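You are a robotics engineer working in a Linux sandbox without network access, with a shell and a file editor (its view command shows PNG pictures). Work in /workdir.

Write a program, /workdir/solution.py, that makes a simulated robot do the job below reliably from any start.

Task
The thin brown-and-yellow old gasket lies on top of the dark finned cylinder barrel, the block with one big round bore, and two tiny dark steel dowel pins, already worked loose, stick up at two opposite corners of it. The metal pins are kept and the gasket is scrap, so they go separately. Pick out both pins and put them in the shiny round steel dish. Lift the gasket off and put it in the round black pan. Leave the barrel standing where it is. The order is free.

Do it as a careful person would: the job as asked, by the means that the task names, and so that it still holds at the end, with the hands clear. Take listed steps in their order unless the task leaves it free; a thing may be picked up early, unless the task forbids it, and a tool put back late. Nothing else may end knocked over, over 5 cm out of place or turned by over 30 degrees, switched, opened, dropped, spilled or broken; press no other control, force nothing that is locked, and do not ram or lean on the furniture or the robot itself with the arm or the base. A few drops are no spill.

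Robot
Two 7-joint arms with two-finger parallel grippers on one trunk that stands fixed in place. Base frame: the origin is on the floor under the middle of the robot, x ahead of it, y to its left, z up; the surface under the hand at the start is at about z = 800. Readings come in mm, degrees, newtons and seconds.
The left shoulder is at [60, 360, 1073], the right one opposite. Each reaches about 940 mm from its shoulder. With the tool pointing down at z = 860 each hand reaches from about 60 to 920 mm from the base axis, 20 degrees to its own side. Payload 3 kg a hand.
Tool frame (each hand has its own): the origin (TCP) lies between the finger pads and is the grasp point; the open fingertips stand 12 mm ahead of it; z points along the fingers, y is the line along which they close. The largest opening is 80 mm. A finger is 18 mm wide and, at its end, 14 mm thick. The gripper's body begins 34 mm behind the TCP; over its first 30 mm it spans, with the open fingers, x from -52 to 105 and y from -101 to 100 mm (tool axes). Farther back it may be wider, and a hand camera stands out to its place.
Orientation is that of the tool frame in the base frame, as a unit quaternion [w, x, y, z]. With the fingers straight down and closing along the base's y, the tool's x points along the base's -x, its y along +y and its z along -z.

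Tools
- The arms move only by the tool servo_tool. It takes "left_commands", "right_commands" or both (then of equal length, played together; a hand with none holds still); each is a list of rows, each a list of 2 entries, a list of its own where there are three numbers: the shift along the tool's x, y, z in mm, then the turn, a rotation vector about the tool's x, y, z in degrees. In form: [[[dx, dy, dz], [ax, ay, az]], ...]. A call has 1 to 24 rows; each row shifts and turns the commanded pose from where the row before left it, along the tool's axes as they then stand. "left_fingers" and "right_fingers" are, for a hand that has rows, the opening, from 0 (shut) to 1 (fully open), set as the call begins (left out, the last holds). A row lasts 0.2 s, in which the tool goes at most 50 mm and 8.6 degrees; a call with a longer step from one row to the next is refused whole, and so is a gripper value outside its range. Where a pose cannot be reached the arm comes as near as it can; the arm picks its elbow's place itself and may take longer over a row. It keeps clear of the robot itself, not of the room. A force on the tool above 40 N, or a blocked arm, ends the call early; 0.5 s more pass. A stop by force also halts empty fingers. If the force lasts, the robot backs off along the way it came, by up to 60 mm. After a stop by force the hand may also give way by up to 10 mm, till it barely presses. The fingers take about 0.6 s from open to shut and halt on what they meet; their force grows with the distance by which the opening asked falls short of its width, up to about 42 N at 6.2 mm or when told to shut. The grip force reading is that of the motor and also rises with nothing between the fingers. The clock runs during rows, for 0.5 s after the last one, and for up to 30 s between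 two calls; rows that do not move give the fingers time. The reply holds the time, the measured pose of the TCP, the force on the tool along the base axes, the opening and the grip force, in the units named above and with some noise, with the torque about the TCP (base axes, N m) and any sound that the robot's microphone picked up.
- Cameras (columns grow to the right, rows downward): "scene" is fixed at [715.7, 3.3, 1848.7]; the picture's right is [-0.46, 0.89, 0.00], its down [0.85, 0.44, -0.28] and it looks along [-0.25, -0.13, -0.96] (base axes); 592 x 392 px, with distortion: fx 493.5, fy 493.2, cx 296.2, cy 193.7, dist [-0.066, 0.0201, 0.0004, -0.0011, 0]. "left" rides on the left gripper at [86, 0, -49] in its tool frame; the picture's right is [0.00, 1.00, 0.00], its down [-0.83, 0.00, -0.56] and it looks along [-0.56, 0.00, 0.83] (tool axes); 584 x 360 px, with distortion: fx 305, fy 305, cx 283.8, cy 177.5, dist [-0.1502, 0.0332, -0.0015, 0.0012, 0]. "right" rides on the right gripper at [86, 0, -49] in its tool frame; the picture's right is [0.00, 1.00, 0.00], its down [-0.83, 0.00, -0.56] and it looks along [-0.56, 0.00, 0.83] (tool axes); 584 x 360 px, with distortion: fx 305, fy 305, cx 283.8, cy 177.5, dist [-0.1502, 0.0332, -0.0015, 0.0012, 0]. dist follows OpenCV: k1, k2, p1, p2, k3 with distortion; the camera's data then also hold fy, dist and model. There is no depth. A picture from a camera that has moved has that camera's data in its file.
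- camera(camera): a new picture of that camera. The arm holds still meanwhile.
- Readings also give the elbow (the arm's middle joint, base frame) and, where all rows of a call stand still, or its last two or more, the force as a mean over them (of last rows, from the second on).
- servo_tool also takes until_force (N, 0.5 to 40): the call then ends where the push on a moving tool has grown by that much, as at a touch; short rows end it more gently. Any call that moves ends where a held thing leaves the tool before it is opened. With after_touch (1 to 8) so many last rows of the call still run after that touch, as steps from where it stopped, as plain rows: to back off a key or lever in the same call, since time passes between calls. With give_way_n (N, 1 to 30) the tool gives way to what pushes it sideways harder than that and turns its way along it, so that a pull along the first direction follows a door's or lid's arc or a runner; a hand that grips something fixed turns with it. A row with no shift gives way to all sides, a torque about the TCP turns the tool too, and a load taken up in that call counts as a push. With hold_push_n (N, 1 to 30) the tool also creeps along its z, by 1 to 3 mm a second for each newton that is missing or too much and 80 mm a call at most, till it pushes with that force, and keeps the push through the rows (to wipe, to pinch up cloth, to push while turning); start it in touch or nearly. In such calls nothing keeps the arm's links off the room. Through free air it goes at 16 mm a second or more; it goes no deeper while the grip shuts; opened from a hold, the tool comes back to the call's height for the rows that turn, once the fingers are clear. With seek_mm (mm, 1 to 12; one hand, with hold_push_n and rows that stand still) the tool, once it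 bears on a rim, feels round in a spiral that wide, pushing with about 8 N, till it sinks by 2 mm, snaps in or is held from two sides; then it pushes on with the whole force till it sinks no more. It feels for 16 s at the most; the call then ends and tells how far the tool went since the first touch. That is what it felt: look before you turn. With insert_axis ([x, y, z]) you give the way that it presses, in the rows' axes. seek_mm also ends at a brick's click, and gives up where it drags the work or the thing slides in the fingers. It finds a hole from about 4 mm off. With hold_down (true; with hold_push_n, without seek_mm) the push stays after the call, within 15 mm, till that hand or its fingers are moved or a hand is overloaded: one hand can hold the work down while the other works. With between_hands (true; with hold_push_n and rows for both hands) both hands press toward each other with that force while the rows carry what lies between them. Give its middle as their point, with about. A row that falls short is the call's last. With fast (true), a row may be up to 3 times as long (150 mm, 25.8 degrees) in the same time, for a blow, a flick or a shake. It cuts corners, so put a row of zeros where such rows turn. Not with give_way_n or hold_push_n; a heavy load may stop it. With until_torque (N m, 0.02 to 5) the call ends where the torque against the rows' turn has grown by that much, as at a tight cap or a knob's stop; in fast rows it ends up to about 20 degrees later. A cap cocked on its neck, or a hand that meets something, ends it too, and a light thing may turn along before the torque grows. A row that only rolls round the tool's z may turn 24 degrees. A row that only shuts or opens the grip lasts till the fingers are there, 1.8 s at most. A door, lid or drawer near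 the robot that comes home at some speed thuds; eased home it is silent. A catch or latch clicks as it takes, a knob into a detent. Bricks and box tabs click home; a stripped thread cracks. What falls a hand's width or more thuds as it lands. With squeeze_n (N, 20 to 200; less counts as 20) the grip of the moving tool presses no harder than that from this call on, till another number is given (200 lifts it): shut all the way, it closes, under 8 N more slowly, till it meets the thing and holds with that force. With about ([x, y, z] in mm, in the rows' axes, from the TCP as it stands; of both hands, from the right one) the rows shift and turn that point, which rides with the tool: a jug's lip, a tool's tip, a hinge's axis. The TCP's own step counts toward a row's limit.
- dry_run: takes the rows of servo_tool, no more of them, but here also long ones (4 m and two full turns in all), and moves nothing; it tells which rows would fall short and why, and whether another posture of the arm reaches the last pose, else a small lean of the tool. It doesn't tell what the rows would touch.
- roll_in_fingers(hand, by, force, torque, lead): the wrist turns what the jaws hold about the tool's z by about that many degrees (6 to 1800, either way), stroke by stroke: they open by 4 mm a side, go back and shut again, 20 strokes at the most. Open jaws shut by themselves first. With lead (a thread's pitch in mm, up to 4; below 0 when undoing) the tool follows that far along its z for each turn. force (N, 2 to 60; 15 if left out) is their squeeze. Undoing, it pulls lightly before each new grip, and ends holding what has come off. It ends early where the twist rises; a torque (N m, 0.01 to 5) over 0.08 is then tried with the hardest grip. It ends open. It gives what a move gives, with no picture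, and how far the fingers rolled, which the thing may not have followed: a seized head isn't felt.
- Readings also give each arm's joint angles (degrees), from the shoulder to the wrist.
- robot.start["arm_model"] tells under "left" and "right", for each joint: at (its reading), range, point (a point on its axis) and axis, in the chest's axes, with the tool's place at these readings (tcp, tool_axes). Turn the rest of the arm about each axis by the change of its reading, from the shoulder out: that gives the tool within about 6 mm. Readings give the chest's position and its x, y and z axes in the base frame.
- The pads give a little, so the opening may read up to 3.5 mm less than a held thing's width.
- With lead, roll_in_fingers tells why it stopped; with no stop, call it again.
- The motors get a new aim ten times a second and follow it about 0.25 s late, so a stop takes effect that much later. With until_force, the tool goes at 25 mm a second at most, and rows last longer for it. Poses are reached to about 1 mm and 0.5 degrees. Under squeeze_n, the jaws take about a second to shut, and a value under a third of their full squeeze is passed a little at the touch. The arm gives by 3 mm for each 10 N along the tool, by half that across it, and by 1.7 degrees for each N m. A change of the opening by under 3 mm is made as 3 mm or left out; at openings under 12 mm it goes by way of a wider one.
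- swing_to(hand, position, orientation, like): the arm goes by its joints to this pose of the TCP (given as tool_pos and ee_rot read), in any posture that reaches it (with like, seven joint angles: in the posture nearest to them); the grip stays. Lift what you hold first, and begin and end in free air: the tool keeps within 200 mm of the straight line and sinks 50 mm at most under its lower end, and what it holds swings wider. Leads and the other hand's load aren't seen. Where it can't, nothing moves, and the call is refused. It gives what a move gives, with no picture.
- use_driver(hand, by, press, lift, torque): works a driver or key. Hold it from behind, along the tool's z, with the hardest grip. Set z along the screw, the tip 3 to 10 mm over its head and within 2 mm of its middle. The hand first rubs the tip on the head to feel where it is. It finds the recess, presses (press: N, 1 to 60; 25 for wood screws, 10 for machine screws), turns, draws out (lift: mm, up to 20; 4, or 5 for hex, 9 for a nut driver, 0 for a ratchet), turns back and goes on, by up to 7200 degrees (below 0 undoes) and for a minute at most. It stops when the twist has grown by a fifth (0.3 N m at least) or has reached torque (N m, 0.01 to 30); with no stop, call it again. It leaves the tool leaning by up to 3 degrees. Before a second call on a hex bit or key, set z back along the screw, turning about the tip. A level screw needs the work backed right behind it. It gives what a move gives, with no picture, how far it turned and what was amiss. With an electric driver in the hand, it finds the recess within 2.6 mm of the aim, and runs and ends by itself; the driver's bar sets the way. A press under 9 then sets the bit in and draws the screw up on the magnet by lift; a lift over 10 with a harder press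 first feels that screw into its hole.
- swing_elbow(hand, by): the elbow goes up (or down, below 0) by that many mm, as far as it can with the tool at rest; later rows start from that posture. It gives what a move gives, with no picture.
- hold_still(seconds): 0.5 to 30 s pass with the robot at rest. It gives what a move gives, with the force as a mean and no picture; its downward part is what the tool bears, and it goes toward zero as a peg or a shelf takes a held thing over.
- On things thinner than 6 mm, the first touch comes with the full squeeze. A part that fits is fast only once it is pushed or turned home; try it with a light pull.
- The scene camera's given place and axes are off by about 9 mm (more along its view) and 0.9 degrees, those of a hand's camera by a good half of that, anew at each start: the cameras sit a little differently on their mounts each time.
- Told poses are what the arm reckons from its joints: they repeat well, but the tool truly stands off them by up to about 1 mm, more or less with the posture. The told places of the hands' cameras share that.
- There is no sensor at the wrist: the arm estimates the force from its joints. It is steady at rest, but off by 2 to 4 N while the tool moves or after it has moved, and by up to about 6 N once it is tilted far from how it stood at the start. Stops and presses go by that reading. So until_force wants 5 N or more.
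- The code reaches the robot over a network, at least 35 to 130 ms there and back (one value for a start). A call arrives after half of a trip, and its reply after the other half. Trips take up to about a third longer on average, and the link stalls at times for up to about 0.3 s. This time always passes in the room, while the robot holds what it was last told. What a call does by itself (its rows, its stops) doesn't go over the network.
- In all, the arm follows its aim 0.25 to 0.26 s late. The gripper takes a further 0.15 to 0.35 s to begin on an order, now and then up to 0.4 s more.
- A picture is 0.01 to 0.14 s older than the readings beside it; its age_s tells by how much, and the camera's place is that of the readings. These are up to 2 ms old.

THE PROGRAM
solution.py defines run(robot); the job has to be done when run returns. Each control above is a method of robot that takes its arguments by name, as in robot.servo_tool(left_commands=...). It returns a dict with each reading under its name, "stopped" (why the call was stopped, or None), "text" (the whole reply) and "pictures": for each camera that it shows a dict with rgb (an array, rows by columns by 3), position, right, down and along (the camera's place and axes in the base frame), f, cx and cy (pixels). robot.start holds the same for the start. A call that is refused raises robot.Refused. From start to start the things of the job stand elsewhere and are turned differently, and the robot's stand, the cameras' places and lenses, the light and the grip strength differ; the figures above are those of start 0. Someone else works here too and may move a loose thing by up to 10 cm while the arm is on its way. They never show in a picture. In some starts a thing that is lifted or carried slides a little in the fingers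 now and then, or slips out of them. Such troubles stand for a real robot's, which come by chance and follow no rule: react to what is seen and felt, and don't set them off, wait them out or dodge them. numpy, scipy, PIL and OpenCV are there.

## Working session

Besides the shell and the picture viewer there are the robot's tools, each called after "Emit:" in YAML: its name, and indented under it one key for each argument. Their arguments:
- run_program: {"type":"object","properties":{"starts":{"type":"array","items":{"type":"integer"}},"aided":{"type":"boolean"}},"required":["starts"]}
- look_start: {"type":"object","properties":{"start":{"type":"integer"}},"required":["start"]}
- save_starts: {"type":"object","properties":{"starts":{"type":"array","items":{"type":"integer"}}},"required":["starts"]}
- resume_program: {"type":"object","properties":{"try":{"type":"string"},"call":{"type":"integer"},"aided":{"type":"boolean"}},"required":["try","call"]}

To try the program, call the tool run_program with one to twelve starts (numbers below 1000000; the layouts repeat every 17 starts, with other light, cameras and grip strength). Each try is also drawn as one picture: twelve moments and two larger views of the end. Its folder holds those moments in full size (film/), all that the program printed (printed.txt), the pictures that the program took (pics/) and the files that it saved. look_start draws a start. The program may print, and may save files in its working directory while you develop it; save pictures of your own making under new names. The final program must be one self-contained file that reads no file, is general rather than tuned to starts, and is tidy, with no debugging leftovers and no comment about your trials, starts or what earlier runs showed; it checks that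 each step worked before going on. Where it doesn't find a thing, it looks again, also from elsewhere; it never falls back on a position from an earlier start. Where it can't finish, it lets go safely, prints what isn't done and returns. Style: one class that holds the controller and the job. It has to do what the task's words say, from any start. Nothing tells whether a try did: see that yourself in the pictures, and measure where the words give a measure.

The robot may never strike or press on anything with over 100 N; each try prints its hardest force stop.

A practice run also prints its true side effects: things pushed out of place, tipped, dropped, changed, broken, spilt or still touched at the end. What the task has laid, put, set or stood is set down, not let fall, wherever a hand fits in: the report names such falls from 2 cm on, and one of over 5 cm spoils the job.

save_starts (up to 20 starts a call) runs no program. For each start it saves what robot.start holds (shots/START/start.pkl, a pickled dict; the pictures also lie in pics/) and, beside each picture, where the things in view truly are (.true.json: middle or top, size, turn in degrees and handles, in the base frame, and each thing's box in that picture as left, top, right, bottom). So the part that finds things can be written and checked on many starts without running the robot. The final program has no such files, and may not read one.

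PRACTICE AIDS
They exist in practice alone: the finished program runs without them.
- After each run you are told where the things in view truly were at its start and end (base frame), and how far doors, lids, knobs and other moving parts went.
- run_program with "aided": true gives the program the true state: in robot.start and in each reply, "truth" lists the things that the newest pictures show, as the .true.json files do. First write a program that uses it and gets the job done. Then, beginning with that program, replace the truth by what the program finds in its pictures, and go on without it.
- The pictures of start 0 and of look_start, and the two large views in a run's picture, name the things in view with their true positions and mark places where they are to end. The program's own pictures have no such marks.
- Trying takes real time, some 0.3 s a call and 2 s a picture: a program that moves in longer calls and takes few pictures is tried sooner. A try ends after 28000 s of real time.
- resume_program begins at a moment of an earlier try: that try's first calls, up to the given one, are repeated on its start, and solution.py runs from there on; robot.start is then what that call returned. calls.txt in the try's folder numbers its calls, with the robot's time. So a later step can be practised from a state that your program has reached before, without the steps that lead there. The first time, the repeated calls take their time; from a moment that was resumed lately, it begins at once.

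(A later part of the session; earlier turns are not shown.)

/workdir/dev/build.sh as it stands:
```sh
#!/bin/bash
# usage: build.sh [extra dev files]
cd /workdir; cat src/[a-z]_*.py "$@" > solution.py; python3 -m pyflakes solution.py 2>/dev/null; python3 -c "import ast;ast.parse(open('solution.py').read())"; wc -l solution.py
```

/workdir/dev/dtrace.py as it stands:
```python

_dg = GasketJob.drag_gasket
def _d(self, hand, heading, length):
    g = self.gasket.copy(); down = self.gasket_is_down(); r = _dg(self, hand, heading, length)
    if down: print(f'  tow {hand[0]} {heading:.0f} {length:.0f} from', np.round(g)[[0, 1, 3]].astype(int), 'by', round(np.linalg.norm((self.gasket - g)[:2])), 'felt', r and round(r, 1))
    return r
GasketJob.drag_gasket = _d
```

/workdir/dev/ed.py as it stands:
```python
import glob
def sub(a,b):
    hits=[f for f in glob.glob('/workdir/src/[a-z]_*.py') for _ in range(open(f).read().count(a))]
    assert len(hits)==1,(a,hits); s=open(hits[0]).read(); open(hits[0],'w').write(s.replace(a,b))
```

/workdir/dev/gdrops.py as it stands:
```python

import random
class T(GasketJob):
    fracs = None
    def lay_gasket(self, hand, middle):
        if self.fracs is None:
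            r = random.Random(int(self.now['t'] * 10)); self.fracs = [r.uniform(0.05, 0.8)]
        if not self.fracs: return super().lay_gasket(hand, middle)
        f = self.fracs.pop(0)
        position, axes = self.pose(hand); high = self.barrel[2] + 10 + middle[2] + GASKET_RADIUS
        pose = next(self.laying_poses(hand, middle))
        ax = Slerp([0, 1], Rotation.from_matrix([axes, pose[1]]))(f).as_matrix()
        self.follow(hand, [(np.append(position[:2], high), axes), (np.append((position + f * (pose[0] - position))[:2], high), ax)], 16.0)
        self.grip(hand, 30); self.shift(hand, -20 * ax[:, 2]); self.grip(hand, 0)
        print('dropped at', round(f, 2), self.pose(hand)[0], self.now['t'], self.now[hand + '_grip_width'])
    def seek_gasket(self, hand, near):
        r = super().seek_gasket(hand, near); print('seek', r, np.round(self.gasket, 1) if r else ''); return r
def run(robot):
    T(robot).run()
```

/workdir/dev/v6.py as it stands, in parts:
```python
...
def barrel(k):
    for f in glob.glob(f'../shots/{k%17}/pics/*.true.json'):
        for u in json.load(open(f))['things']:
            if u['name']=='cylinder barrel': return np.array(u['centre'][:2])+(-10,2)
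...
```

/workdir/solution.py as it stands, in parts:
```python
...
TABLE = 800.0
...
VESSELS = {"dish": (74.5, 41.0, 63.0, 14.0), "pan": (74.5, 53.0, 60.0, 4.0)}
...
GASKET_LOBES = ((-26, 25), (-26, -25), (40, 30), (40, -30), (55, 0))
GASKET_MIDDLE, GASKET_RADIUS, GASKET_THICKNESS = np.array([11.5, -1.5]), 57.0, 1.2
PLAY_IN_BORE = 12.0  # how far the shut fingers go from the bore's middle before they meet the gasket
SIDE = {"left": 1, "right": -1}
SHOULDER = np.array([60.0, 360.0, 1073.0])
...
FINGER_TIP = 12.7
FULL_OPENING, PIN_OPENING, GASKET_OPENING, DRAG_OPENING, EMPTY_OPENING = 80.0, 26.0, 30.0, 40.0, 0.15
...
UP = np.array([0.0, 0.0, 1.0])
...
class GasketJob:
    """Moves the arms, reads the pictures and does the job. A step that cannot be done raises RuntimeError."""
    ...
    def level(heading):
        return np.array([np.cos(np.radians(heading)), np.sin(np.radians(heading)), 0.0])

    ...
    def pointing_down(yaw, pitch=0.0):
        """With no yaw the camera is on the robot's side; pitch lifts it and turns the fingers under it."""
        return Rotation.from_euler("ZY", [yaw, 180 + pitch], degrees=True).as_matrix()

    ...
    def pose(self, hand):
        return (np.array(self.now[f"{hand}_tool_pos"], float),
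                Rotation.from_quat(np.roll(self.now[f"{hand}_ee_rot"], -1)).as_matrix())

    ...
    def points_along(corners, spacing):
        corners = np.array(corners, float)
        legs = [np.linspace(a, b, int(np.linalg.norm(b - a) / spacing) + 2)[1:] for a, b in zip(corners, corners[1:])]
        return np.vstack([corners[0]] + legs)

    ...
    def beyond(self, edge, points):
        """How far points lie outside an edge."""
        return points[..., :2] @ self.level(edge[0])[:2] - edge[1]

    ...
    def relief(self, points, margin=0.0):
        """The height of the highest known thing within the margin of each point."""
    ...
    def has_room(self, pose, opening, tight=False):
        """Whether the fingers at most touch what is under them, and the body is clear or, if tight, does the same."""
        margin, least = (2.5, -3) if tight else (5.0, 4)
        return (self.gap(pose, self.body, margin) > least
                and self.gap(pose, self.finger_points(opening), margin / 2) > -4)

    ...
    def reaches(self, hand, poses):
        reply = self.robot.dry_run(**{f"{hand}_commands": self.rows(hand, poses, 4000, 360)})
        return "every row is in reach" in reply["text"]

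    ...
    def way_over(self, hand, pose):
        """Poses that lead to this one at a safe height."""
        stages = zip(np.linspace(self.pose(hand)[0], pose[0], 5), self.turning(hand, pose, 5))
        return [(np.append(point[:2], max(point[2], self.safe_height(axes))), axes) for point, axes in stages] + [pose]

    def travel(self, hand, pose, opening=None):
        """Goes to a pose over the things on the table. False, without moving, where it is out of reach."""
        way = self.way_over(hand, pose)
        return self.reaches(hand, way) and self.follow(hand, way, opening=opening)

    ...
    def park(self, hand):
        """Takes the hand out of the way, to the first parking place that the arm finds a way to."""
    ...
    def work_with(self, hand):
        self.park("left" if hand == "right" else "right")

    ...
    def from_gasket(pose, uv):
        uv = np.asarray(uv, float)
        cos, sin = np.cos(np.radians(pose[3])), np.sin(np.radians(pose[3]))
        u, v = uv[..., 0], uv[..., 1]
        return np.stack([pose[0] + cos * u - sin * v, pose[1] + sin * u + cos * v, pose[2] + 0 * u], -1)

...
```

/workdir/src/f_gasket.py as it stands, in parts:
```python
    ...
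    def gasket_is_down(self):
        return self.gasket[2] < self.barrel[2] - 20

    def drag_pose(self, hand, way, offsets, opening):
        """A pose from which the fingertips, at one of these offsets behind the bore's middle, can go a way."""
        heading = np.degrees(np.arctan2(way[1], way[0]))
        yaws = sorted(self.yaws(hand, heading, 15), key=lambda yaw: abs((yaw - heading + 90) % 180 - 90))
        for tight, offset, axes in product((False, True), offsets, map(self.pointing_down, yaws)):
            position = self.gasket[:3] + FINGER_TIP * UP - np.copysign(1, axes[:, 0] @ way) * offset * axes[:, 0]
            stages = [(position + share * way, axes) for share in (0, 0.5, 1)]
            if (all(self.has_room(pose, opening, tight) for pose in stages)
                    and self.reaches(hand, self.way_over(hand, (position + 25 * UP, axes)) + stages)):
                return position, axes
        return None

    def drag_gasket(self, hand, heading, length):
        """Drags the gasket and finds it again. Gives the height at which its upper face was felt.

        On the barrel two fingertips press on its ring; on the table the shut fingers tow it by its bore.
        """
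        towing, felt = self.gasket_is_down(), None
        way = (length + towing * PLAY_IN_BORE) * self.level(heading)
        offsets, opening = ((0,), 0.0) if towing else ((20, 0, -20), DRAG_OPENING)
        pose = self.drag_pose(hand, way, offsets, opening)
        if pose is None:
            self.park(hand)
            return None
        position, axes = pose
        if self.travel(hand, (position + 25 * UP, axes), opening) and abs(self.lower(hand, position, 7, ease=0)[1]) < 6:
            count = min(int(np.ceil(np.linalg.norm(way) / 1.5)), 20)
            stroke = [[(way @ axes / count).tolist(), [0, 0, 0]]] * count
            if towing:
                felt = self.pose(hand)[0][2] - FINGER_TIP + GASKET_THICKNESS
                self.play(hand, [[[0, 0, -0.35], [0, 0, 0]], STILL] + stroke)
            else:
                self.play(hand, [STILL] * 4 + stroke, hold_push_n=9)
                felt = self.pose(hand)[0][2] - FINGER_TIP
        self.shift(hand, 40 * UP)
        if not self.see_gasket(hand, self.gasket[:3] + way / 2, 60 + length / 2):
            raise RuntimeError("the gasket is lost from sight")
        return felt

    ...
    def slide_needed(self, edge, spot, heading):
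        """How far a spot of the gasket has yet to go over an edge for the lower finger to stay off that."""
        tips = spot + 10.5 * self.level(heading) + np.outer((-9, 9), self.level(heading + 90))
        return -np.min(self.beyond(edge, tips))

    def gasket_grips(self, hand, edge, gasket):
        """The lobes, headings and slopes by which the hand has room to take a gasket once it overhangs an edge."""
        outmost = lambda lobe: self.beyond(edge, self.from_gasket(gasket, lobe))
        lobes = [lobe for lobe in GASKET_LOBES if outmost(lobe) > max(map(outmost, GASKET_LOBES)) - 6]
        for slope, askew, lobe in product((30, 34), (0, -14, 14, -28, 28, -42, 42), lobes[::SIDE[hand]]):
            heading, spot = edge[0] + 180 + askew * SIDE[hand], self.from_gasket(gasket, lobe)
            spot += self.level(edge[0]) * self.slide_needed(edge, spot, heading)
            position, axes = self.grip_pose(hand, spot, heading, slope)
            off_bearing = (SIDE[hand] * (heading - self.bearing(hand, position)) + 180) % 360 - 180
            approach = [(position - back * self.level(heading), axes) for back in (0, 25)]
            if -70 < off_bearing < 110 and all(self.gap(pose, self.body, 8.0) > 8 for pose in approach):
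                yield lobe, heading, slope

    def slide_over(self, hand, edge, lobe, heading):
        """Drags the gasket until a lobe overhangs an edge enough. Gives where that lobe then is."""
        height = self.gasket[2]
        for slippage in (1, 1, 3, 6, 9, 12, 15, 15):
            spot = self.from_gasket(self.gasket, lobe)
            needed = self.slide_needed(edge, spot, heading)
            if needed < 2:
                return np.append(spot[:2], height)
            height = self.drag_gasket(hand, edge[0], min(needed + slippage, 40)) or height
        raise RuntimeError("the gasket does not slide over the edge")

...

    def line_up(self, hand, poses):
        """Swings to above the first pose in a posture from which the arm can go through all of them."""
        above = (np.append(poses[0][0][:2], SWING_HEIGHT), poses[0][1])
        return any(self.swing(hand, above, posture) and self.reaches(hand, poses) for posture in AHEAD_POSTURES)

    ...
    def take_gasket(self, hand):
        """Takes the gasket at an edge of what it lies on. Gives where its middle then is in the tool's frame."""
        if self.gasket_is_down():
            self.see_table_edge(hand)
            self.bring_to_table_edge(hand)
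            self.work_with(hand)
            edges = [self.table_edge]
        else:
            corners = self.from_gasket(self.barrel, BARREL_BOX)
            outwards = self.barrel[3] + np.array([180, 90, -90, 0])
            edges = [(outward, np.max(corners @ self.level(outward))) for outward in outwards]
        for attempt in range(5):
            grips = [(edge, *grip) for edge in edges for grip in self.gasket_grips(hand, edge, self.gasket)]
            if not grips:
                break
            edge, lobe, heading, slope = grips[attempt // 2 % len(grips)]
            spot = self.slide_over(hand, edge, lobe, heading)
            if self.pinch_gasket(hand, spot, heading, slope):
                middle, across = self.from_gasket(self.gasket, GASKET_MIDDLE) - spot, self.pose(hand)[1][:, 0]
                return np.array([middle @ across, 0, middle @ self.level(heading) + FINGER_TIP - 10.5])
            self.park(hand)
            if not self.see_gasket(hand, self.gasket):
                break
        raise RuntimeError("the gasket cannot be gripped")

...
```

```bash
cd /workdir && python3 - <<'E'
exec(open('dev/ed.py').read())
s=open('src/f_gasket.py').read()
a=s.index("    def drag_pose("); b=s.index("        if self.travel(hand, (position + 25 * UP, axes), opening)")
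new='''    def drag_poses(self, hand, way, opening):
        """Poses from which the fingertips have room to go a way: open on the gasket's ring, or shut in its bore."""
        stances = [(20, 0), (0, 0), (-20, 0)] if opening else [(0, 0), (0, 15), (0, 30)]
        heading = np.degrees(np.arctan2(way[1], way[0]))
        yaws = sorted(self.yaws(hand, heading, 15), key=lambda yaw: abs((yaw - heading + 90) % 180 - 90))
        for tight, (behind, lean), yaw in product((False, True), stances, yaws):
            forward = np.copysign(1, self.level(yaw) @ way)
            axes, tip = self.pointing_down(yaw, forward * lean), self.gasket[:3] - forward * behind * self.level(yaw)
            position = tip - FINGER_TIP * axes[:, 2] + 9 * abs(axes[2, 0]) * UP
            if all(self.has_room((position + share * way, axes), opening, tight) for share in (0, 0.5, 1)):
                yield position, axes

    def drag_gasket(self, hand, heading, length):
        """Drags the gasket and finds it again. Gives the height at which its upper face was felt.

        On the barrel two fingertips press on its ring; on the table the shut fingers tow it by its bore.
        """
        towing, felt = self.gasket_is_down(), None
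        way, opening = (length + towing * PLAY_IN_BORE) * self.level(heading), 0.0 if towing else DRAG_OPENING
        for position, axes in self.drag_poses(hand, way, opening):
            stages = [(position + share * way, axes) for share in (0, 0.5, 1)]
            if self.reaches(hand, self.way_over(hand, (position + 25 * UP, axes)) + stages):
                break
        else:
            self.park(hand)
            return None
'''
s=s[:a]+new+s[b:]
open('src/f_gasket.py','w').write(s)
sub('''                felt = self.pose(hand)[0][2] - FINGER_TIP + GASKET_THICKNESS
''','''                felt = self.gasket[2] + self.pose(hand)[0][2] - position[2] + GASKET_THICKNESS
''')
s=open('src/f_gasket.py').read()
a=s.index("    def slide_over("); b=s.index("    def line_up(")
new='''    def slide_over(self, hand, edge, choice):
        """Drags the gasket until a lobe overhangs an edge enough. Gives that spot and the grip's heading and slope."""
        height = self.gasket[2]
        for slippage in (1, 1, 3, 6, 9, 12, 15, 15):
            grips = list(self.gasket_grips(hand, edge))
            if not grips:
                break
            spot, heading, slope = grips[choice % len(grips)]
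            needed = self.slide_needed(edge, spot, heading)
            if needed < 2:
                return np.append(spot[:2], height), heading, slope
            height = self.drag_gasket(hand, edge[0], min(needed + slippage, 40)) or height
        raise RuntimeError("the gasket does not slide over the edge")

    def pulls_to_table_edge(self, hand, start):
        """First legs of ways round the other things to where the hand can come at the table's edge, the best first."""
        edge = self.table_edge
        goals = np.array([(0, SIDE[hand] * y, TABLE) for y in range(-100, 41, 20)])
        goals -= np.outer(self.beyond(edge, goals) + GASKET_RADIUS, self.level(edge[0]))

        def cost(way):
            path = self.points_along(way, 10)
            rubbing = sum(self.relief(path, GASKET_RADIUS + margin) > TABLE for margin in (-20, -8, 4, 16))
            astray = (self.beyond(edge, path) > 5 - GASKET_RADIUS) | (path[:, 0] > self.barrel[0] + 50)
            return (1 + rubbing ** 3 + 20 * astray)[1:] @ np.linalg.norm(np.diff(path, axis=0), axis=1)

        corners = [[]] + [[start + radius * self.level(heading)]
                          for radius, heading in product((40, 90, 160), range(0, 360, 15))]
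        ways = [min(([start, *corner, goal] for goal in goals), key=cost) for corner in corners]
        legs = [way[1] - start for way in sorted(ways, key=cost)[:20]]
        return [leg * min(longest / np.linalg.norm(leg), 1) for leg in legs for longest in (80, 25)]

    def bring_to_table_edge(self, hand):
        stalls = 0
        for _ in range(20):
            start, before = np.append(self.from_gasket(self.gasket, GASKET_MIDDLE)[:2], TABLE), self.gasket
            if -115 < SIDE[hand] * start[1] < 55 and self.beyond(self.table_edge, start) > -GASKET_RADIUS - 15:
                return
            # A folded arm keeps its height poorly, so the half stretched one tows; at a stall the other takes a turn.
            arms = sorted(SIDE, key=lambda arm: abs(np.linalg.norm((start - SHOULDER * (1, SIDE[arm], 1))[:2]) - 570))
            arm = arms[stalls % 2]
            pulls = (pull for pull in self.pulls_to_table_edge(hand, start)
                     if any(self.drag_poses(arm, pull * (1 + PLAY_IN_BORE / np.linalg.norm(pull)), 0.0)))
            pull = next(islice(pulls, stalls // 2, None), None)
            if pull is not None:
                self.work_with(arm)
                self.drag_gasket(arm, np.degrees(np.arctan2(pull[1], pull[0])), np.linalg.norm(pull))
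            stalls = stalls + 1 if np.linalg.norm((self.gasket - before)[:2]) < 8 else 0
        raise RuntimeError("the gasket cannot be brought to the table's edge")

'''
open('src/f_gasket.py','w').write(s[:a]+new+s[b:])
sub('''    def gasket_grips(self, hand, edge, gasket):
        """The lobes, headings and slopes by which the hand has room to take a gasket once it overhangs an edge."""
        outmost = lambda lobe: self.beyond(edge, self.from_gasket(gasket, lobe))
        lobes = [lobe for lobe in GASKET_LOBES if outmost(lobe) > max(map(outmost, GASKET_LOBES)) - 6]
        for slope, askew, lobe in product((30, 34), (0, -14, 14, -28, 28, -42, 42), lobes[::SIDE[hand]]):
            heading, spot = edge[0] + 180 + askew * SIDE[hand], self.from_gasket(gasket, lobe)
            spot += self.level(edge[0]) * self.slide_needed(edge, spot, heading)
''','''    def gasket_grips(self, hand, edge):
        """The lobes, headings and slopes by which the hand has room to take the gasket once it overhangs an edge."""
        lobes = self.from_gasket(self.gasket, GASKET_LOBES)
        lobes = lobes[self.beyond(edge, lobes) > np.max(self.beyond(edge, lobes)) - 6]
        for slope, askew, lobe in product((30, 34), (0, -14, 14, -28, 28, -42, 42), lobes[::SIDE[hand]]):
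            heading = edge[0] + 180 + askew * SIDE[hand]
            spot = lobe + self.level(edge[0]) * self.slide_needed(edge, lobe, heading)
''')
sub('''            grips = [(edge, *grip) for edge in edges for grip in self.gasket_grips(hand, edge, self.gasket)]
            if not grips:
                break
            edge, lobe, heading, slope = grips[attempt // 2 % len(grips)]
            spot = self.slide_over(hand, edge, lobe, heading)
''','''            edge = next((edge for edge in edges if any(self.gasket_grips(hand, edge))), None)
            if edge is None:
                break
            spot, heading, slope = self.slide_over(hand, edge, attempt // 2)
''')
E
dev/build.sh; awk 'length>120' solution.py
cat > /tmp/off.py <<'E'
import time,re
exec(open('solution.py').read())
class R: start={}
for s,g in ((167,[586.1,65.3,801.2,148]),(168,[517.5,56.4,801.2,-30]),(170,[470,62.6,801.2,168]),(172,[569.5,226.4,801.2,-32])):
    J=GasketJob(R()); L=open(f'runs/057_start{s}/log.txt').read()
    for name in VESSELS: J.vessels[name]=np.array(eval(re.findall(r'find_vessel pic '+name+r' .*-> (\[.*?\])',L)[-1]))
    J.barrel=np.array(eval(re.findall(r'calibrate .*?-> \((\[.*?\])',L)[-1])); J.table_edge=eval(re.search(r'find_table_edge.*-> \((\(.*?\))',L)[1]); J.gasket=np.array(g)
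    start=np.append(J.from_gasket(J.gasket,GASKET_MIDDLE)[:2],TABLE)
    for arm in SIDE:
        t=time.time(); out=None
        for i,pull in enumerate(J.pulls_to_table_edge('left',start)):
            p=next(J.drag_poses(arm,pull*(1+12/np.linalg.norm(pull)),0.0),None)
            if p: out=(i,np.round(pull[:2]),np.round(p[1][:,2],2)); break
        print(s,arm,out,round(time.time()-t,1))
E
python3 /tmp/off.py
```

```text
1187 solution.py
167 left None 1.0
167 right (0, array([ 0., 80.]), array([-0.  , -0.5 , -0.87])) 0.2
168 left (0, array([-69.,  40.]), array([ 0.25,  0.07, -0.97])) 0.2
168 right (0, array([-69.,  40.]), array([ 0.25,  0.07, -0.97])) 0.2
170 left None 1.0
170 right None 1.0
172 left (38, array([39., 10.]), array([-0.48, -0.13, -0.87])) 1.0
172 right (38, array([39., 10.]), array([-0.48, -0.13, -0.87])) 1.0
```

```bash
cd /workdir && sed -i 's/r.uniform(0.05, 0.8)/r.uniform(0.25, 0.7)/' dev/gdrops.py && sed -i "s/if down: print/if down and (r or getattr(self, '_k', 0) < 3): self._k = getattr(self, '_k', 0) + (not r); print/" dev/dtrace.py && dev/build.sh dev/trace.py dev/dtrace.py dev/gdrops.py
```

```text
1260 solution.py
```

Emit:
run_program:
  starts: [166,167,168,169,172,175,178]

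```text
start 166: the program ran to its end; ended at 397 s after 299 calls; force stops 0; side effects: none; picture: runs/058_start166/film.png
truly, at the start (base frame, mm): dowel pin middle [545.0, 20.0, 896.0], turned -90.0 degrees; steel parts dish middle [492.0, -384.0, 821.0], turned -131.0 degrees; dowel pin middle [515.0, 80.0, 896.0], turned -90.0 degrees; old head gasket middle [545.0, 44.0, 889.0], turned -90.0 degrees; drain pan middle [395.0, 318.0, 826.0], turned -150.0 degrees; cylinder barrel middle [540.0, 48.0, 844.0], turned -90.0 degrees; petrol bottle middle [782.0, 129.0, 843.0], turned 149.0 degrees; bottle cap middle [847.0, 238.0, 843.0], turned 149.0 degrees; air filter box middle [684.0, 538.0, 843.0], turned -90.0 degrees; pliers middle [870.0, 420.0, 808.0], turned 38.0 degrees
truly, at the end (base frame, mm): dowel pin middle [461.0, -385.0, 821.0], turned -138.0 degrees; steel parts dish middle [492.0, -384.0, 821.0], turned -131.0 degrees; dowel pin middle [494.0, -384.0, 821.0], turned -141.0 degrees; old head gasket middle [400.0, 317.0, 805.0], turned -17.0 degrees; drain pan middle [395.0, 318.0, 826.0], turned -150.0 degrees; air filter box middle [684.0, 538.0, 843.0], turned -90.0 degrees; pressure plate middle [634.0, 645.0, 812.0], turned -90.0 degrees
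Both pins are in the dish.
dropped at 0.31 [ 427.3  149.5 1008.9] 239.4 0.0
seek True [398.3 138.5 801.2  -2. ]
  tow r -130 80 from [398 138  -2] by 79 felt 800.7
  tow r -132 51 from [352  75  22] by 49 felt 800.5
  tow l 180 24 from [319  38  34] by 23 felt 800.9
The gasket is in the pan.

start 167: the program ran to its end; ended at 414 s after 309 calls; force stops 0; side effects: none; picture: runs/058_start167/film.png
truly, at the start (base frame, mm): dowel pin middle [645.0, -30.0, 896.0], turned -90.0 degrees; steel parts dish middle [614.0, -366.0, 821.0], turned 0.0 degrees; dowel pin middle [615.0, 30.0, 896.0], turned -90.0 degrees; old head gasket middle [645.0, -6.0, 889.0], turned -90.0 degrees; drain pan middle [435.0, 287.0, 826.0], turned 172.0 degrees; cylinder barrel middle [640.0, -2.0, 844.0], turned -90.0 degrees; petrol bottle middle [882.0, 79.0, 843.0], turned 149.0 degrees; air filter box middle [784.0, 488.0, 843.0], turned -90.0 degrees; bottle cap middle [947.0, 188.0, 843.0], turned 149.0 degrees
truly, at the end (base frame, mm): dowel pin middle [586.0, -365.0, 821.0], turned -123.0 degrees; steel parts dish middle [614.0, -366.0, 821.0], turned 0.0 degrees; dowel pin middle [617.0, -366.0, 821.0], turned -121.0 degrees; old head gasket middle [433.0, 292.0, 805.0], turned 127.0 degrees; drain pan middle [435.0, 287.0, 826.0], turned 172.0 degrees
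Both pins are in the dish.
dropped at 0.29 [ 512.5  102.1 1007.3] 217.1 0.0
seek True [634.5 266.1 801.2 -90. ]
  tow l -133 80 from [634 266 -90] by 82 felt 800.8
  tow l -134 80 from [580 204 -60] by 83 felt 800.8
  tow l -131 80 from [516 151 -32] by 81 felt 800.8
  tow r -126 72 from [459  94  -6] by 71 felt 800.8
  tow l 179 28 from [417  36   8] by 27 felt 800.9
The gasket is in the pan.

start 168: the program ran to its end; ended at 440 s after 321 calls; force stops 0; side effects: none; picture: runs/058_start168/film.png
truly, at the start (base frame, mm): dowel pin middle [645.0, -30.0, 896.0], turned -90.0 degrees; steel parts dish middle [456.0, -62.0, 821.0], turned -85.0 degrees; dowel pin middle [615.0, 30.0, 896.0], turned -90.0 degrees; old head gasket middle [645.0, -6.0, 889.0], turned -90.0 degrees; drain pan middle [511.0, 239.0, 826.0], turned 69.0 degrees; cylinder barrel middle [640.0, -2.0, 844.0], turned -90.0 degrees; air filter box middle [784.0, 488.0, 843.0], turned -90.0 degrees
truly, at the end (base frame, mm): dowel pin middle [434.0, -85.0, 821.0], turned -121.0 degrees; steel parts dish middle [454.0, -65.0, 821.0], turned -81.0 degrees; dowel pin middle [457.0, -67.0, 821.0], turned -98.0 degrees; old head gasket middle [515.0, 240.0, 805.0], turned -41.0 degrees; drain pan middle [511.0, 243.0, 826.0], turned 68.0 degrees
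Both pins are in the dish.
dropped at 0.55 [ 512.7  143.1 1016.2] 233.2 0.0
seek True [597.7 117.1 801.2 -10. ]
  tow l 180 80 from [598 117 -10] by 74 felt 800.5
  tow l -150 80 from [524 122 -10] by 83 felt 800.5
  tow r -165 40 from [451  82  14] by 40 felt 800.9
  tow r -90 36 from [413  71  14] by 36 felt 801.0
  tow l 180 21 from [412  35  28] by 24 felt 800.6
The gasket is in the pan.

start 169: the program ran to its end; ended at 442 s after 313 calls; force stops 0; side effects: none; picture: runs/058_start169/film.png
truly, at the start (base frame, mm): dowel pin middle [645.0, 20.0, 896.0], turned -90.0 degrees; steel parts dish middle [453.0, -293.0, 821.0], turned 65.0 degrees; dowel pin middle [615.0, 80.0, 896.0], turned -90.0 degrees; old head gasket middle [645.0, 44.0, 889.0], turned -90.0 degrees; drain pan middle [524.0, 442.0, 826.0], turned -13.0 degrees; cylinder barrel middle [640.0, 48.0, 844.0], turned -90.0 degrees; air filter box middle [784.0, 538.0, 843.0], turned -90.0 degrees
truly, at the end (base frame, mm): dowel pin middle [427.0, -296.0, 821.0], turned -110.0 degrees; steel parts dish middle [453.0, -293.0, 821.0], turned 65.0 degrees; dowel pin middle [456.0, -292.0, 821.0], turned -125.0 degrees; old head gasket middle [465.0, 458.0, 805.0], turned -161.0 degrees; drain pan middle [470.0, 459.0, 826.0], turned -15.0 degrees
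Both pins are in the dish.
dropped at 0.5 [ 518.6  260.6 1009.6] 210.0 0.0
seek True [518.6 330.6 801.2 -64. ]
  tow l -105 40 from [519 331 -64] by 30 felt 800.3
  tow l -109 80 from [507 302 -52] by 79 felt 800.0
  tow l -109 80 from [479 229 -22] by 78 felt 800.3
  tow r -108 80 from [452 155  12] by 80 felt 800.8
  tow r -107 49 from [429  79  32] by 50 felt 800.7
  tow l 180 22 from [415  30  46] by 22 felt 799.9
The gasket is in the pan.

start 172: the program ran to its end; ended at 231 s after 183 calls; force stops 0; side effects: gasket was dropped, not set down; old head gasket was let fall 16 cm into its place; picture: runs/058_start172/film.png
truly, at the start (base frame, mm): dowel pin middle [545.0, 70.0, 896.0], turned -90.0 degrees; steel parts dish middle [764.0, -143.0, 821.0], turned 118.0 degrees; dowel pin middle [515.0, 130.0, 896.0], turned -90.0 degrees; old head gasket middle [545.0, 94.0, 889.0], turned -90.0 degrees; drain pan middle [480.0, 287.0, 826.0], turned 134.0 degrees; cylinder barrel middle [540.0, 98.0, 844.0], turned -90.0 degrees; air filter box middle [684.0, 588.0, 843.0], turned -90.0 degrees; petrol bottle middle [782.0, 179.0, 843.0], turned 149.0 degrees; bottle cap middle [847.0, 288.0, 843.0], turned 149.0 degrees; scouring pad middle [970.0, -170.0, 805.0]
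truly, at the end (base frame, mm): dowel pin middle [739.0, -151.0, 821.0], turned -118.0 degrees; steel parts dish middle [764.0, -143.0, 821.0], turned 118.0 degrees; dowel pin middle [767.0, -142.0, 821.0], turned -118.0 degrees; old head gasket middle [481.0, 292.0, 805.0], turned 78.0 degrees; drain pan middle [480.0, 287.0, 826.0], turned 134.0 degrees; air filter box middle [684.0, 588.0, 843.0], turned -90.0 degrees
Both pins are in the dish.
dropped at 0.44 [ 448.3  198.8 1009.7] 217.2 0.0
The gasket is in the pan.

start 175: the program ran to its end; ended at 414 s after 301 calls; force stops 1, the hardest at 40 N; side effects: none; picture: runs/058_start175/film.png
truly, at the start (base frame, mm): dowel pin middle [545.0, -80.0, 896.0], turned -90.0 degrees; steel parts dish middle [702.0, -373.0, 821.0], turned 74.0 degrees; dowel pin middle [515.0, -20.0, 896.0], turned -90.0 degrees; old head gasket middle [545.0, -56.0, 889.0], turned -90.0 degrees; drain pan middle [464.0, 414.0, 826.0], turned -136.0 degrees; cylinder barrel middle [540.0, -52.0, 844.0], turned -90.0 degrees; air filter box middle [684.0, 438.0, 843.0], turned -90.0 degrees; petrol bottle middle [782.0, 29.0, 843.0], turned 149.0 degrees; bottle cap middle [847.0, 138.0, 843.0], turned 149.0 degrees
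truly, at the end (base frame, mm): dowel pin middle [685.0, -343.0, 821.0], turned -122.0 degrees; steel parts dish middle [702.0, -373.0, 821.0], turned 74.0 degrees; dowel pin middle [704.0, -373.0, 821.0], turned -122.0 degrees; old head gasket middle [471.0, 415.0, 805.0], turned -2.0 degrees; drain pan middle [464.0, 414.0, 826.0], turned -136.0 degrees; air filter box middle [684.0, 438.0, 843.0], turned -90.0 degrees; pressure plate middle [634.0, 545.0, 812.0], turned -90.0 degrees; large spanner middle [600.0, 625.0, 804.0], turned 144.0 degrees; engine bracket middle [605.0, 648.0, 802.0], turned 144.0 degrees
truly, parts that move: engine degreaser bottle trigger turns from 0 (shut) to 20 (open) degrees: -0 at the start, -0 to -0 on the way, -0 at the end
Both pins are in the dish.
dropped at 0.48 [ 444.2  188.2 1011.6] 230.5 0.0
seek True [357.2 264.2 801.2 -56. ]
  tow r -99 80 from [357 264 -56] by 80 felt 800.9
  tow r -101 80 from [346 185 -30] by 80 felt 800.8
  tow r -102 70 from [330 107   4] by 69 felt 800.8
  tow l 180 24 from [317  38  32] by 24 felt 801.2
The gasket is in the pan.

start 178: the program ran to its end; ended at 488 s after 351 calls; force stops 3, the hardest at 40 N; side effects: none; picture: runs/058_start178/film.png
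truly, at the start (base frame, mm): dowel pin middle [595.0, -30.0, 896.0], turned -90.0 degrees; steel parts dish middle [671.0, -324.0, 821.0], turned 79.0 degrees; dowel pin middle [565.0, 30.0, 896.0], turned -90.0 degrees; old head gasket middle [595.0, -6.0, 889.0], turned -90.0 degrees; drain pan middle [502.0, 372.0, 826.0], turned -73.0 degrees; air filter box middle [734.0, 488.0, 843.0], turned -90.0 degrees; cylinder barrel middle [590.0, -2.0, 844.0], turned -90.0 degrees; bottle cap middle [897.0, 188.0, 843.0], turned 149.0 degrees; petrol bottle middle [832.0, 79.0, 843.0], turned 149.0 degrees; pliers middle [920.0, 370.0, 808.0], turned 38.0 degrees
truly, at the end (base frame, mm): dowel pin middle [644.0, -325.0, 821.0], turned -117.0 degrees; steel parts dish middle [671.0, -324.0, 821.0], turned 79.0 degrees; dowel pin middle [672.0, -323.0, 821.0], turned -132.0 degrees; old head gasket middle [497.0, 376.0, 805.0], turned 148.0 degrees; drain pan middle [502.0, 372.0, 826.0], turned -73.0 degrees; air filter box middle [734.0, 488.0, 843.0], turned -90.0 degrees
Both pins are in the dish.
dropped at 0.68 [ 481.2  262.6 1011.5] 213.7 0.0
seek True [725.2 255.6 801.2  18. ]
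  tow l -165 80 from [725 256  18] by 78 felt 801.0
  tow l 180 40 from [650 235  12] by 37 felt 800.8
  tow l -150 80 from [613 232   2] by 82 felt 801.1
  tow l -150 80 from [544 188  12] by 78 felt 800.9
  tow l -137 80 from [478 147  16] by 78 felt 801.1
  tow r -136 72 from [421  93  24] by 72 felt 800.8
  tow l 181 23 from [369  44  26] by 3 felt 801.7
  tow l 181 25 from [372  44  28] by 24 felt 801.0
  tow l 181 5 from [348  43  20] by 3 felt 801.1
The gasket is in the pan.
```

```bash
cd /workdir && rm -rf /tmp/src_058 && cp -r src /tmp/src_058 && dev/build.sh && awk 'length>120' solution.py; sed -n '/def gasket_is_down/,/def line_up/p' solution.py | sed -n '28,62p'; python3 - <<'E'
import ast,re
s=open('solution.py').read(); t=ast.parse(s)
names=[n.name for n in ast.walk(t) if isinstance(n,ast.FunctionDef)]+re.findall(r'\b[A-Z][A-Z_]{2,}\b',s)
print('used once:',[n for n in set(names) if len(re.findall(r'\b'+n+r'\b',s))<2], 'classes',sum(isinstance(n,ast.ClassDef) for n in ast.walk(t)))
E
grep -c "_LOG\|pickle\|open(\|random" solution.py
```

```text
1187 solution.py
            self.park(hand)
            return None
        if self.travel(hand, (position + 25 * UP, axes), opening) and abs(self.lower(hand, position, 7, ease=0)[1]) < 6:
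            count = min(int(np.ceil(np.linalg.norm(way) / 1.5)), 20)
            stroke = [[(way @ axes / count).tolist(), [0, 0, 0]]] * count
            if towing:
                felt = self.gasket[2] + self.pose(hand)[0][2] - position[2] + GASKET_THICKNESS
                self.play(hand, [[[0, 0, -0.35], [0, 0, 0]], STILL] + stroke)
            else:
                self.play(hand, [STILL] * 4 + stroke, hold_push_n=9)
                felt = self.pose(hand)[0][2] - FINGER_TIP
        self.shift(hand, 40 * UP)
        if not self.see_gasket(hand, self.gasket[:3] + way / 2, 60 + length / 2):
            raise RuntimeError("the gasket is lost from sight")
        return felt

    def grip_pose(self, hand, spot, heading, slope):
        """The pose at which the fingers close on both faces of a spot, the upper one just over it."""
        axes, wedge = self.pointing_ahead(hand, heading, slope), 17 * np.tan(np.radians(slope)) + 1
        upper_tip = spot + 10.5 * self.level(heading) + 3 * UP
        return upper_tip - FINGER_TIP * axes[:, 2] - SIDE[hand] * axes[:, 1] * wedge / 2, axes

    def slide_needed(self, edge, spot, heading):
        """How far a spot of the gasket has yet to go over an edge for the lower finger to stay off that."""
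        tips = spot + 10.5 * self.level(heading) + np.outer((-9, 9), self.level(heading + 90))
        return -np.min(self.beyond(edge, tips))

    def gasket_grips(self, hand, edge):
        """The lobes, headings and slopes by which the hand has room to take the gasket once it overhangs an edge."""
        lobes = self.from_gasket(self.gasket, GASKET_LOBES)
        lobes = lobes[self.beyond(edge, lobes) > np.max(self.beyond(edge, lobes)) - 6]
        for slope, askew, lobe in product((30, 34), (0, -14, 14, -28, 28, -42, 42), lobes[::SIDE[hand]]):
            heading = edge[0] + 180 + askew * SIDE[hand]
            spot = lobe + self.level(edge[0]) * self.slide_needed(edge, lobe, heading)
            position, axes = self.grip_pose(hand, spot, heading, slope)
used once: ['INTER_LINEAR', '__init__', 'TCP', 'BORDER_REPLICATE'] classes 1
0
```

Emit:
run_program:
  starts: [181,182,183,184,185,186,187,188,189,190,191,192]

```text
start 181: the program ran to its end; ended at 304 s after 245 calls; force stops 0; side effects: none; picture: runs/059_start181/film.png
truly, at the start (base frame, mm): dowel pin middle [695.0, -30.0, 896.0], turned -90.0 degrees; steel parts dish middle [753.0, -289.0, 821.0], turned 167.0 degrees; dowel pin middle [665.0, 30.0, 896.0], turned -90.0 degrees; old head gasket middle [695.0, -6.0, 889.0], turned -90.0 degrees; drain pan middle [519.0, 220.0, 826.0], turned 129.0 degrees; cylinder barrel middle [690.0, -2.0, 844.0], turned -90.0 degrees
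truly, at the end (base frame, mm): dowel pin middle [726.0, -289.0, 821.0], turned -123.0 degrees; steel parts dish middle [753.0, -289.0, 821.0], turned 167.0 degrees; dowel pin middle [757.0, -290.0, 821.0], turned -126.0 degrees; old head gasket middle [526.0, 219.0, 805.0], turned -64.0 degrees; drain pan middle [523.0, 224.0, 826.0], turned 129.0 degrees
Both pins are in the dish.
The gasket is in the pan.

start 182: the program ran to its end; ended at 255 s after 200 calls; force stops 0; side effects: none; picture: runs/059_start182/film.png
truly, at the start (base frame, mm): dowel pin middle [545.0, -30.0, 896.0], turned -90.0 degrees; steel parts dish middle [392.0, -216.0, 821.0], turned -64.0 degrees; dowel pin middle [515.0, 30.0, 896.0], turned -90.0 degrees; old head gasket middle [545.0, -6.0, 889.0], turned -90.0 degrees; drain pan middle [490.0, 198.0, 826.0], turned 140.0 degrees; cylinder barrel middle [540.0, -2.0, 844.0], turned -90.0 degrees; air filter box middle [684.0, 488.0, 843.0], turned -90.0 degrees; bottle cap middle [847.0, 188.0, 843.0], turned 149.0 degrees; petrol bottle middle [782.0, 79.0, 843.0], turned 149.0 degrees; pliers middle [870.0, 370.0, 808.0], turned 38.0 degrees; pressure plate middle [634.0, 595.0, 812.0], turned -90.0 degrees
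truly, at the end (base frame, mm): dowel pin middle [367.0, -224.0, 821.0], turned -98.0 degrees; steel parts dish middle [392.0, -216.0, 821.0], turned -64.0 degrees; dowel pin middle [393.0, -215.0, 821.0], turned -112.0 degrees; old head gasket middle [495.0, 196.0, 805.0], turned -68.0 degrees; drain pan middle [491.0, 200.0, 826.0], turned 140.0 degrees; air filter box middle [684.0, 488.0, 843.0], turned -90.0 degrees
Both pins are in the dish.
The gasket is in the pan.

start 183: the program ran to its end; ended at 262 s after 201 calls; force stops 0; side effects: none; picture: runs/059_start183/film.png
truly, at the start (base frame, mm): dowel pin middle [545.0, 20.0, 896.0], turned -90.0 degrees; steel parts dish middle [492.0, -384.0, 821.0], turned -131.0 degrees; dowel pin middle [515.0, 80.0, 896.0], turned -90.0 degrees; old head gasket middle [545.0, 44.0, 889.0], turned -90.0 degrees; drain pan middle [395.0, 318.0, 826.0], turned -150.0 degrees; cylinder barrel middle [540.0, 48.0, 844.0], turned -90.0 degrees; petrol bottle middle [782.0, 129.0, 843.0], turned 149.0 degrees; air filter box middle [684.0, 538.0, 843.0], turned -90.0 degrees
truly, at the end (base frame, mm): dowel pin middle [465.0, -383.0, 821.0], turned -138.0 degrees; steel parts dish middle [492.0, -384.0, 821.0], turned -131.0 degrees; dowel pin middle [494.0, -383.0, 821.0], turned -138.0 degrees; old head gasket middle [396.0, 311.0, 805.0], turned -94.0 degrees; drain pan middle [395.0, 318.0, 826.0], turned -150.0 degrees; air filter box middle [684.0, 538.0, 843.0], turned -90.0 degrees; pressure plate middle [634.0, 645.0, 812.0], turned -90.0 degrees
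Both pins are in the dish.
The gasket is in the pan.

start 184: the program ran to its end; ended at 228 s after 184 calls; force stops 0; side effects: none; picture: runs/059_start184/film.png
truly, at the start (base frame, mm): dowel pin middle [645.0, -30.0, 896.0], turned -90.0 degrees; steel parts dish middle [614.0, -366.0, 821.0], turned 0.0 degrees; dowel pin middle [615.0, 30.0, 896.0], turned -90.0 degrees; old head gasket middle [645.0, -6.0, 889.0], turned -90.0 degrees; drain pan middle [435.0, 287.0, 826.0], turned 172.0 degrees; cylinder barrel middle [640.0, -2.0, 844.0], turned -90.0 degrees; air filter box middle [784.0, 488.0, 843.0], turned -90.0 degrees; petrol bottle middle [882.0, 79.0, 843.0], turned 149.0 degrees
truly, at the end (base frame, mm): dowel pin middle [586.0, -364.0, 821.0], turned -122.0 degrees; steel parts dish middle [614.0, -366.0, 821.0], turned 0.0 degrees; dowel pin middle [618.0, -366.0, 821.0], turned -121.0 degrees; old head gasket middle [437.0, 284.0, 805.0], turned -65.0 degrees; drain pan middle [435.0, 287.0, 826.0], turned 172.0 degrees
Both pins are in the dish.
The gasket is in the pan.

start 185: the program ran to its end; ended at 229 s after 190 calls; force stops 0; side effects: none; picture: runs/059_start185/film.png
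truly, at the start (base frame, mm): dowel pin middle [645.0, -30.0, 896.0], turned -90.0 degrees; steel parts dish middle [456.0, -62.0, 821.0], turned -85.0 degrees; dowel pin middle [615.0, 30.0, 896.0], turned -90.0 degrees; old head gasket middle [645.0, -6.0, 889.0], turned -90.0 degrees; drain pan middle [511.0, 239.0, 826.0], turned 69.0 degrees; cylinder barrel middle [640.0, -2.0, 844.0], turned -90.0 degrees; air filter box middle [784.0, 488.0, 843.0], turned -90.0 degrees; pressure plate middle [734.0, 595.0, 812.0], turned -90.0 degrees
truly, at the end (base frame, mm): dowel pin middle [435.0, -79.0, 821.0], turned -90.0 degrees; steel parts dish middle [456.0, -62.0, 821.0], turned -85.0 degrees; dowel pin middle [458.0, -61.0, 821.0], turned -83.0 degrees; old head gasket middle [513.0, 232.0, 805.0], turned -75.0 degrees; drain pan middle [511.0, 239.0, 826.0], turned 69.0 degrees
Both pins are in the dish.
The gasket is in the pan.

start 186: the program ran to its end; ended at 395 s after 322 calls; force stops 0; side effects: none; picture: runs/059_start186/film.png
truly, at the start (base frame, mm): dowel pin middle [645.0, 20.0, 896.0], turned -90.0 degrees; steel parts dish middle [453.0, -293.0, 821.0], turned 65.0 degrees; dowel pin middle [615.0, 80.0, 896.0], turned -90.0 degrees; old head gasket middle [645.0, 44.0, 889.0], turned -90.0 degrees; drain pan middle [524.0, 442.0, 826.0], turned -13.0 degrees; cylinder barrel middle [640.0, 48.0, 844.0], turned -90.0 degrees; petrol bottle middle [882.0, 129.0, 843.0], turned 149.0 degrees; air filter box middle [784.0, 538.0, 843.0], turned -90.0 degrees
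truly, at the end (base frame, mm): dowel pin middle [456.0, -291.0, 821.0], turned -35.0 degrees; steel parts dish middle [453.0, -293.0, 821.0], turned 65.0 degrees; dowel pin middle [426.0, -299.0, 821.0], turned -125.0 degrees; old head gasket middle [527.0, 445.0, 805.0], turned -42.0 degrees; drain pan middle [524.0, 447.0, 826.0], turned -12.0 degrees
Both pins are in the dish.
The gasket is in the pan.

start 187: the program ran to its end; ended at 255 s after 195 calls; force stops 0; side effects: none; picture: runs/059_start187/film.png
truly, at the start (base frame, mm): dowel pin middle [545.0, -30.0, 896.0], turned -90.0 degrees; steel parts dish middle [684.0, -271.0, 821.0], turned -70.0 degrees; dowel pin middle [515.0, 30.0, 896.0], turned -90.0 degrees; old head gasket middle [545.0, -6.0, 889.0], turned -90.0 degrees; drain pan middle [493.0, 160.0, 826.0], turned 96.0 degrees; cylinder barrel middle [540.0, -2.0, 844.0], turned -90.0 degrees; air filter box middle [684.0, 488.0, 843.0], turned -90.0 degrees; petrol bottle middle [782.0, 79.0, 843.0], turned 149.0 degrees; bottle cap middle [847.0, 188.0, 843.0], turned 149.0 degrees
truly, at the end (base frame, mm): dowel pin middle [657.0, -274.0, 821.0], turned -113.0 degrees; steel parts dish middle [684.0, -271.0, 821.0], turned -70.0 degrees; dowel pin middle [685.0, -270.0, 821.0], turned -127.0 degrees; old head gasket middle [495.0, 154.0, 805.0], turned -79.0 degrees; drain pan middle [493.0, 160.0, 826.0], turned 96.0 degrees; air filter box middle [684.0, 488.0, 843.0], turned -90.0 degrees
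Both pins are in the dish.
The gasket is in the pan.

start 188: the program ran to its end; ended at 228 s after 178 calls; force stops 0; side effects: none; picture: runs/059_start188/film.png
truly, at the start (base frame, mm): dowel pin middle [595.0, -80.0, 896.0], turned -90.0 degrees; steel parts dish middle [496.0, -413.0, 821.0], turned -150.0 degrees; dowel pin middle [565.0, -20.0, 896.0], turned -90.0 degrees; old head gasket middle [595.0, -56.0, 889.0], turned -90.0 degrees; drain pan middle [466.0, 173.0, 826.0], turned 120.0 degrees; cylinder barrel middle [590.0, -52.0, 844.0], turned -90.0 degrees; petrol bottle middle [832.0, 29.0, 843.0], turned 149.0 degrees; bottle cap middle [897.0, 138.0, 843.0], turned 149.0 degrees; air filter box middle [734.0, 438.0, 843.0], turned -90.0 degrees; pliers middle [920.0, 320.0, 808.0], turned 38.0 degrees
truly, at the end (base frame, mm): dowel pin middle [468.0, -408.0, 821.0], turned -127.0 degrees; steel parts dish middle [496.0, -413.0, 821.0], turned -150.0 degrees; dowel pin middle [498.0, -412.0, 821.0], turned -128.0 degrees; old head gasket middle [470.0, 169.0, 805.0], turned -78.0 degrees; drain pan middle [467.0, 175.0, 826.0], turned 120.0 degrees; air filter box middle [734.0, 438.0, 843.0], turned -90.0 degrees; pressure plate middle [684.0, 545.0, 812.0], turned -90.0 degrees
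Both pins are in the dish.
The gasket is in the pan.

start 189: the program ran to its end; ended at 242 s after 197 calls; force stops 0; side effects: none; picture: runs/059_start189/film.png
truly, at the start (base frame, mm): dowel pin middle [545.0, 70.0, 896.0], turned -90.0 degrees; steel parts dish middle [764.0, -143.0, 821.0], turned 118.0 degrees; dowel pin middle [515.0, 130.0, 896.0], turned -90.0 degrees; old head gasket middle [545.0, 94.0, 889.0], turned -90.0 degrees; drain pan middle [480.0, 287.0, 826.0], turned 134.0 degrees; cylinder barrel middle [540.0, 98.0, 844.0], turned -90.0 degrees; air filter box middle [684.0, 588.0, 843.0], turned -90.0 degrees; petrol bottle middle [782.0, 179.0, 843.0], turned 149.0 degrees; bottle cap middle [847.0, 288.0, 843.0], turned 149.0 degrees
truly, at the end (base frame, mm): dowel pin middle [765.0, -165.0, 821.0], turned -111.0 degrees; steel parts dish middle [764.0, -143.0, 821.0], turned 118.0 degrees; dowel pin middle [766.0, -144.0, 821.0], turned -118.0 degrees; old head gasket middle [484.0, 282.0, 805.0], turned -63.0 degrees; drain pan middle [480.0, 287.0, 826.0], turned 134.0 degrees; air filter box middle [684.0, 588.0, 843.0], turned -90.0 degrees
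Both pins are in the dish.
The gasket is in the pan.

start 190: the program ran to its end; ended at 556 s after 448 calls; force stops 0; side effects: none; picture: runs/059_start190/film.png
truly, at the start (base frame, mm): dowel pin middle [695.0, -80.0, 896.0], turned -90.0 degrees; steel parts dish middle [517.0, -349.0, 821.0], turned -68.0 degrees; dowel pin middle [665.0, -20.0, 896.0], turned -90.0 degrees; old head gasket middle [695.0, -56.0, 889.0], turned -90.0 degrees; drain pan middle [595.0, 124.0, 826.0], turned -10.0 degrees; cylinder barrel middle [690.0, -52.0, 844.0], turned -90.0 degrees
truly, at the end (base frame, mm): dowel pin middle [488.0, -349.0, 821.0], turned -120.0 degrees; steel parts dish middle [517.0, -349.0, 821.0], turned -68.0 degrees; dowel pin middle [511.0, -350.0, 818.0], turned -89.0 degrees; old head gasket middle [596.0, 119.0, 805.0], turned -79.0 degrees; drain pan middle [595.0, 124.0, 826.0], turned -10.0 degrees
Both pins are in the dish.
The gasket is in the pan.

start 191: the program ran to its end; ended at 241 s after 180 calls; force stops 0; side effects: none; picture: runs/059_start191/film.png
truly, at the start (base frame, mm): dowel pin middle [495.0, 20.0, 896.0], turned -90.0 degrees; steel parts dish middle [602.0, -268.0, 821.0], turned 116.0 degrees; dowel pin middle [465.0, 80.0, 896.0], turned -90.0 degrees; old head gasket middle [495.0, 44.0, 889.0], turned -90.0 degrees; drain pan middle [444.0, 283.0, 826.0], turned 61.0 degrees; cylinder barrel middle [490.0, 48.0, 844.0], turned -90.0 degrees; petrol bottle middle [732.0, 129.0, 843.0], turned 149.0 degrees; bottle cap middle [797.0, 238.0, 843.0], turned 149.0 degrees; air filter box middle [634.0, 538.0, 843.0], turned -90.0 degrees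; paint brush middle [880.0, -360.0, 808.0], turned 5.0 degrees; scouring pad middle [920.0, -220.0, 805.0]
truly, at the end (base frame, mm): dowel pin middle [574.0, -271.0, 821.0], turned -125.0 degrees; steel parts dish middle [602.0, -268.0, 821.0], turned 116.0 degrees; dowel pin middle [604.0, -266.0, 821.0], turned -125.0 degrees; old head gasket middle [447.0, 279.0, 805.0], turned -70.0 degrees; drain pan middle [444.0, 283.0, 826.0], turned 61.0 degrees; air filter box middle [634.0, 538.0, 843.0], turned -90.0 degrees
Both pins are in the dish.
The gasket is in the pan.

start 192: the program ran to its end; ended at 363 s after 284 calls; force stops 1, the hardest at 40 N; side effects: none; picture: runs/059_start192/film.png
truly, at the start (base frame, mm): dowel pin middle [545.0, -80.0, 896.0], turned -90.0 degrees; steel parts dish middle [702.0, -373.0, 821.0], turned 74.0 degrees; dowel pin middle [515.0, -20.0, 896.0], turned -90.0 degrees; old head gasket middle [545.0, -56.0, 889.0], turned -90.0 degrees; drain pan middle [464.0, 414.0, 826.0], turned -136.0 degrees; cylinder barrel middle [540.0, -52.0, 844.0], turned -90.0 degrees; air filter box middle [684.0, 438.0, 843.0], turned -90.0 degrees; bottle cap middle [847.0, 138.0, 843.0], turned 149.0 degrees; pressure plate middle [634.0, 545.0, 812.0], turned -90.0 degrees; pliers middle [870.0, 320.0, 808.0], turned 38.0 degrees; clutch hub middle [712.0, 540.0, 810.0], turned -90.0 degrees; petrol bottle middle [782.0, 29.0, 843.0], turned 149.0 degrees; pipe-handled hammer middle [796.0, 505.0, 813.0], turned -96.0 degrees; case bolt middle [712.0, 593.0, 804.0], turned -161.0 degrees
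truly, at the end (base frame, mm): dowel pin middle [670.0, -369.0, 821.0], turned -122.0 degrees; steel parts dish middle [702.0, -373.0, 821.0], turned 74.0 degrees; dowel pin middle [705.0, -372.0, 821.0], turned -136.0 degrees; old head gasket middle [470.0, 416.0, 805.0], turned -7.0 degrees; drain pan middle [464.0, 416.0, 826.0], turned -137.0 degrees; air filter box middle [684.0, 438.0, 843.0], turned -90.0 degrees; pressure plate middle [634.0, 545.0, 812.0], turned -90.0 degrees; large spanner middle [600.0, 625.0, 804.0], turned 144.0 degrees; engine bracket middle [605.0, 648.0, 802.0], turned 144.0 degrees; medium spanner middle [592.0, 697.0, 803.0], turned 136.0 degrees
Both pins are in the dish.
The gasket is in the pan.
```

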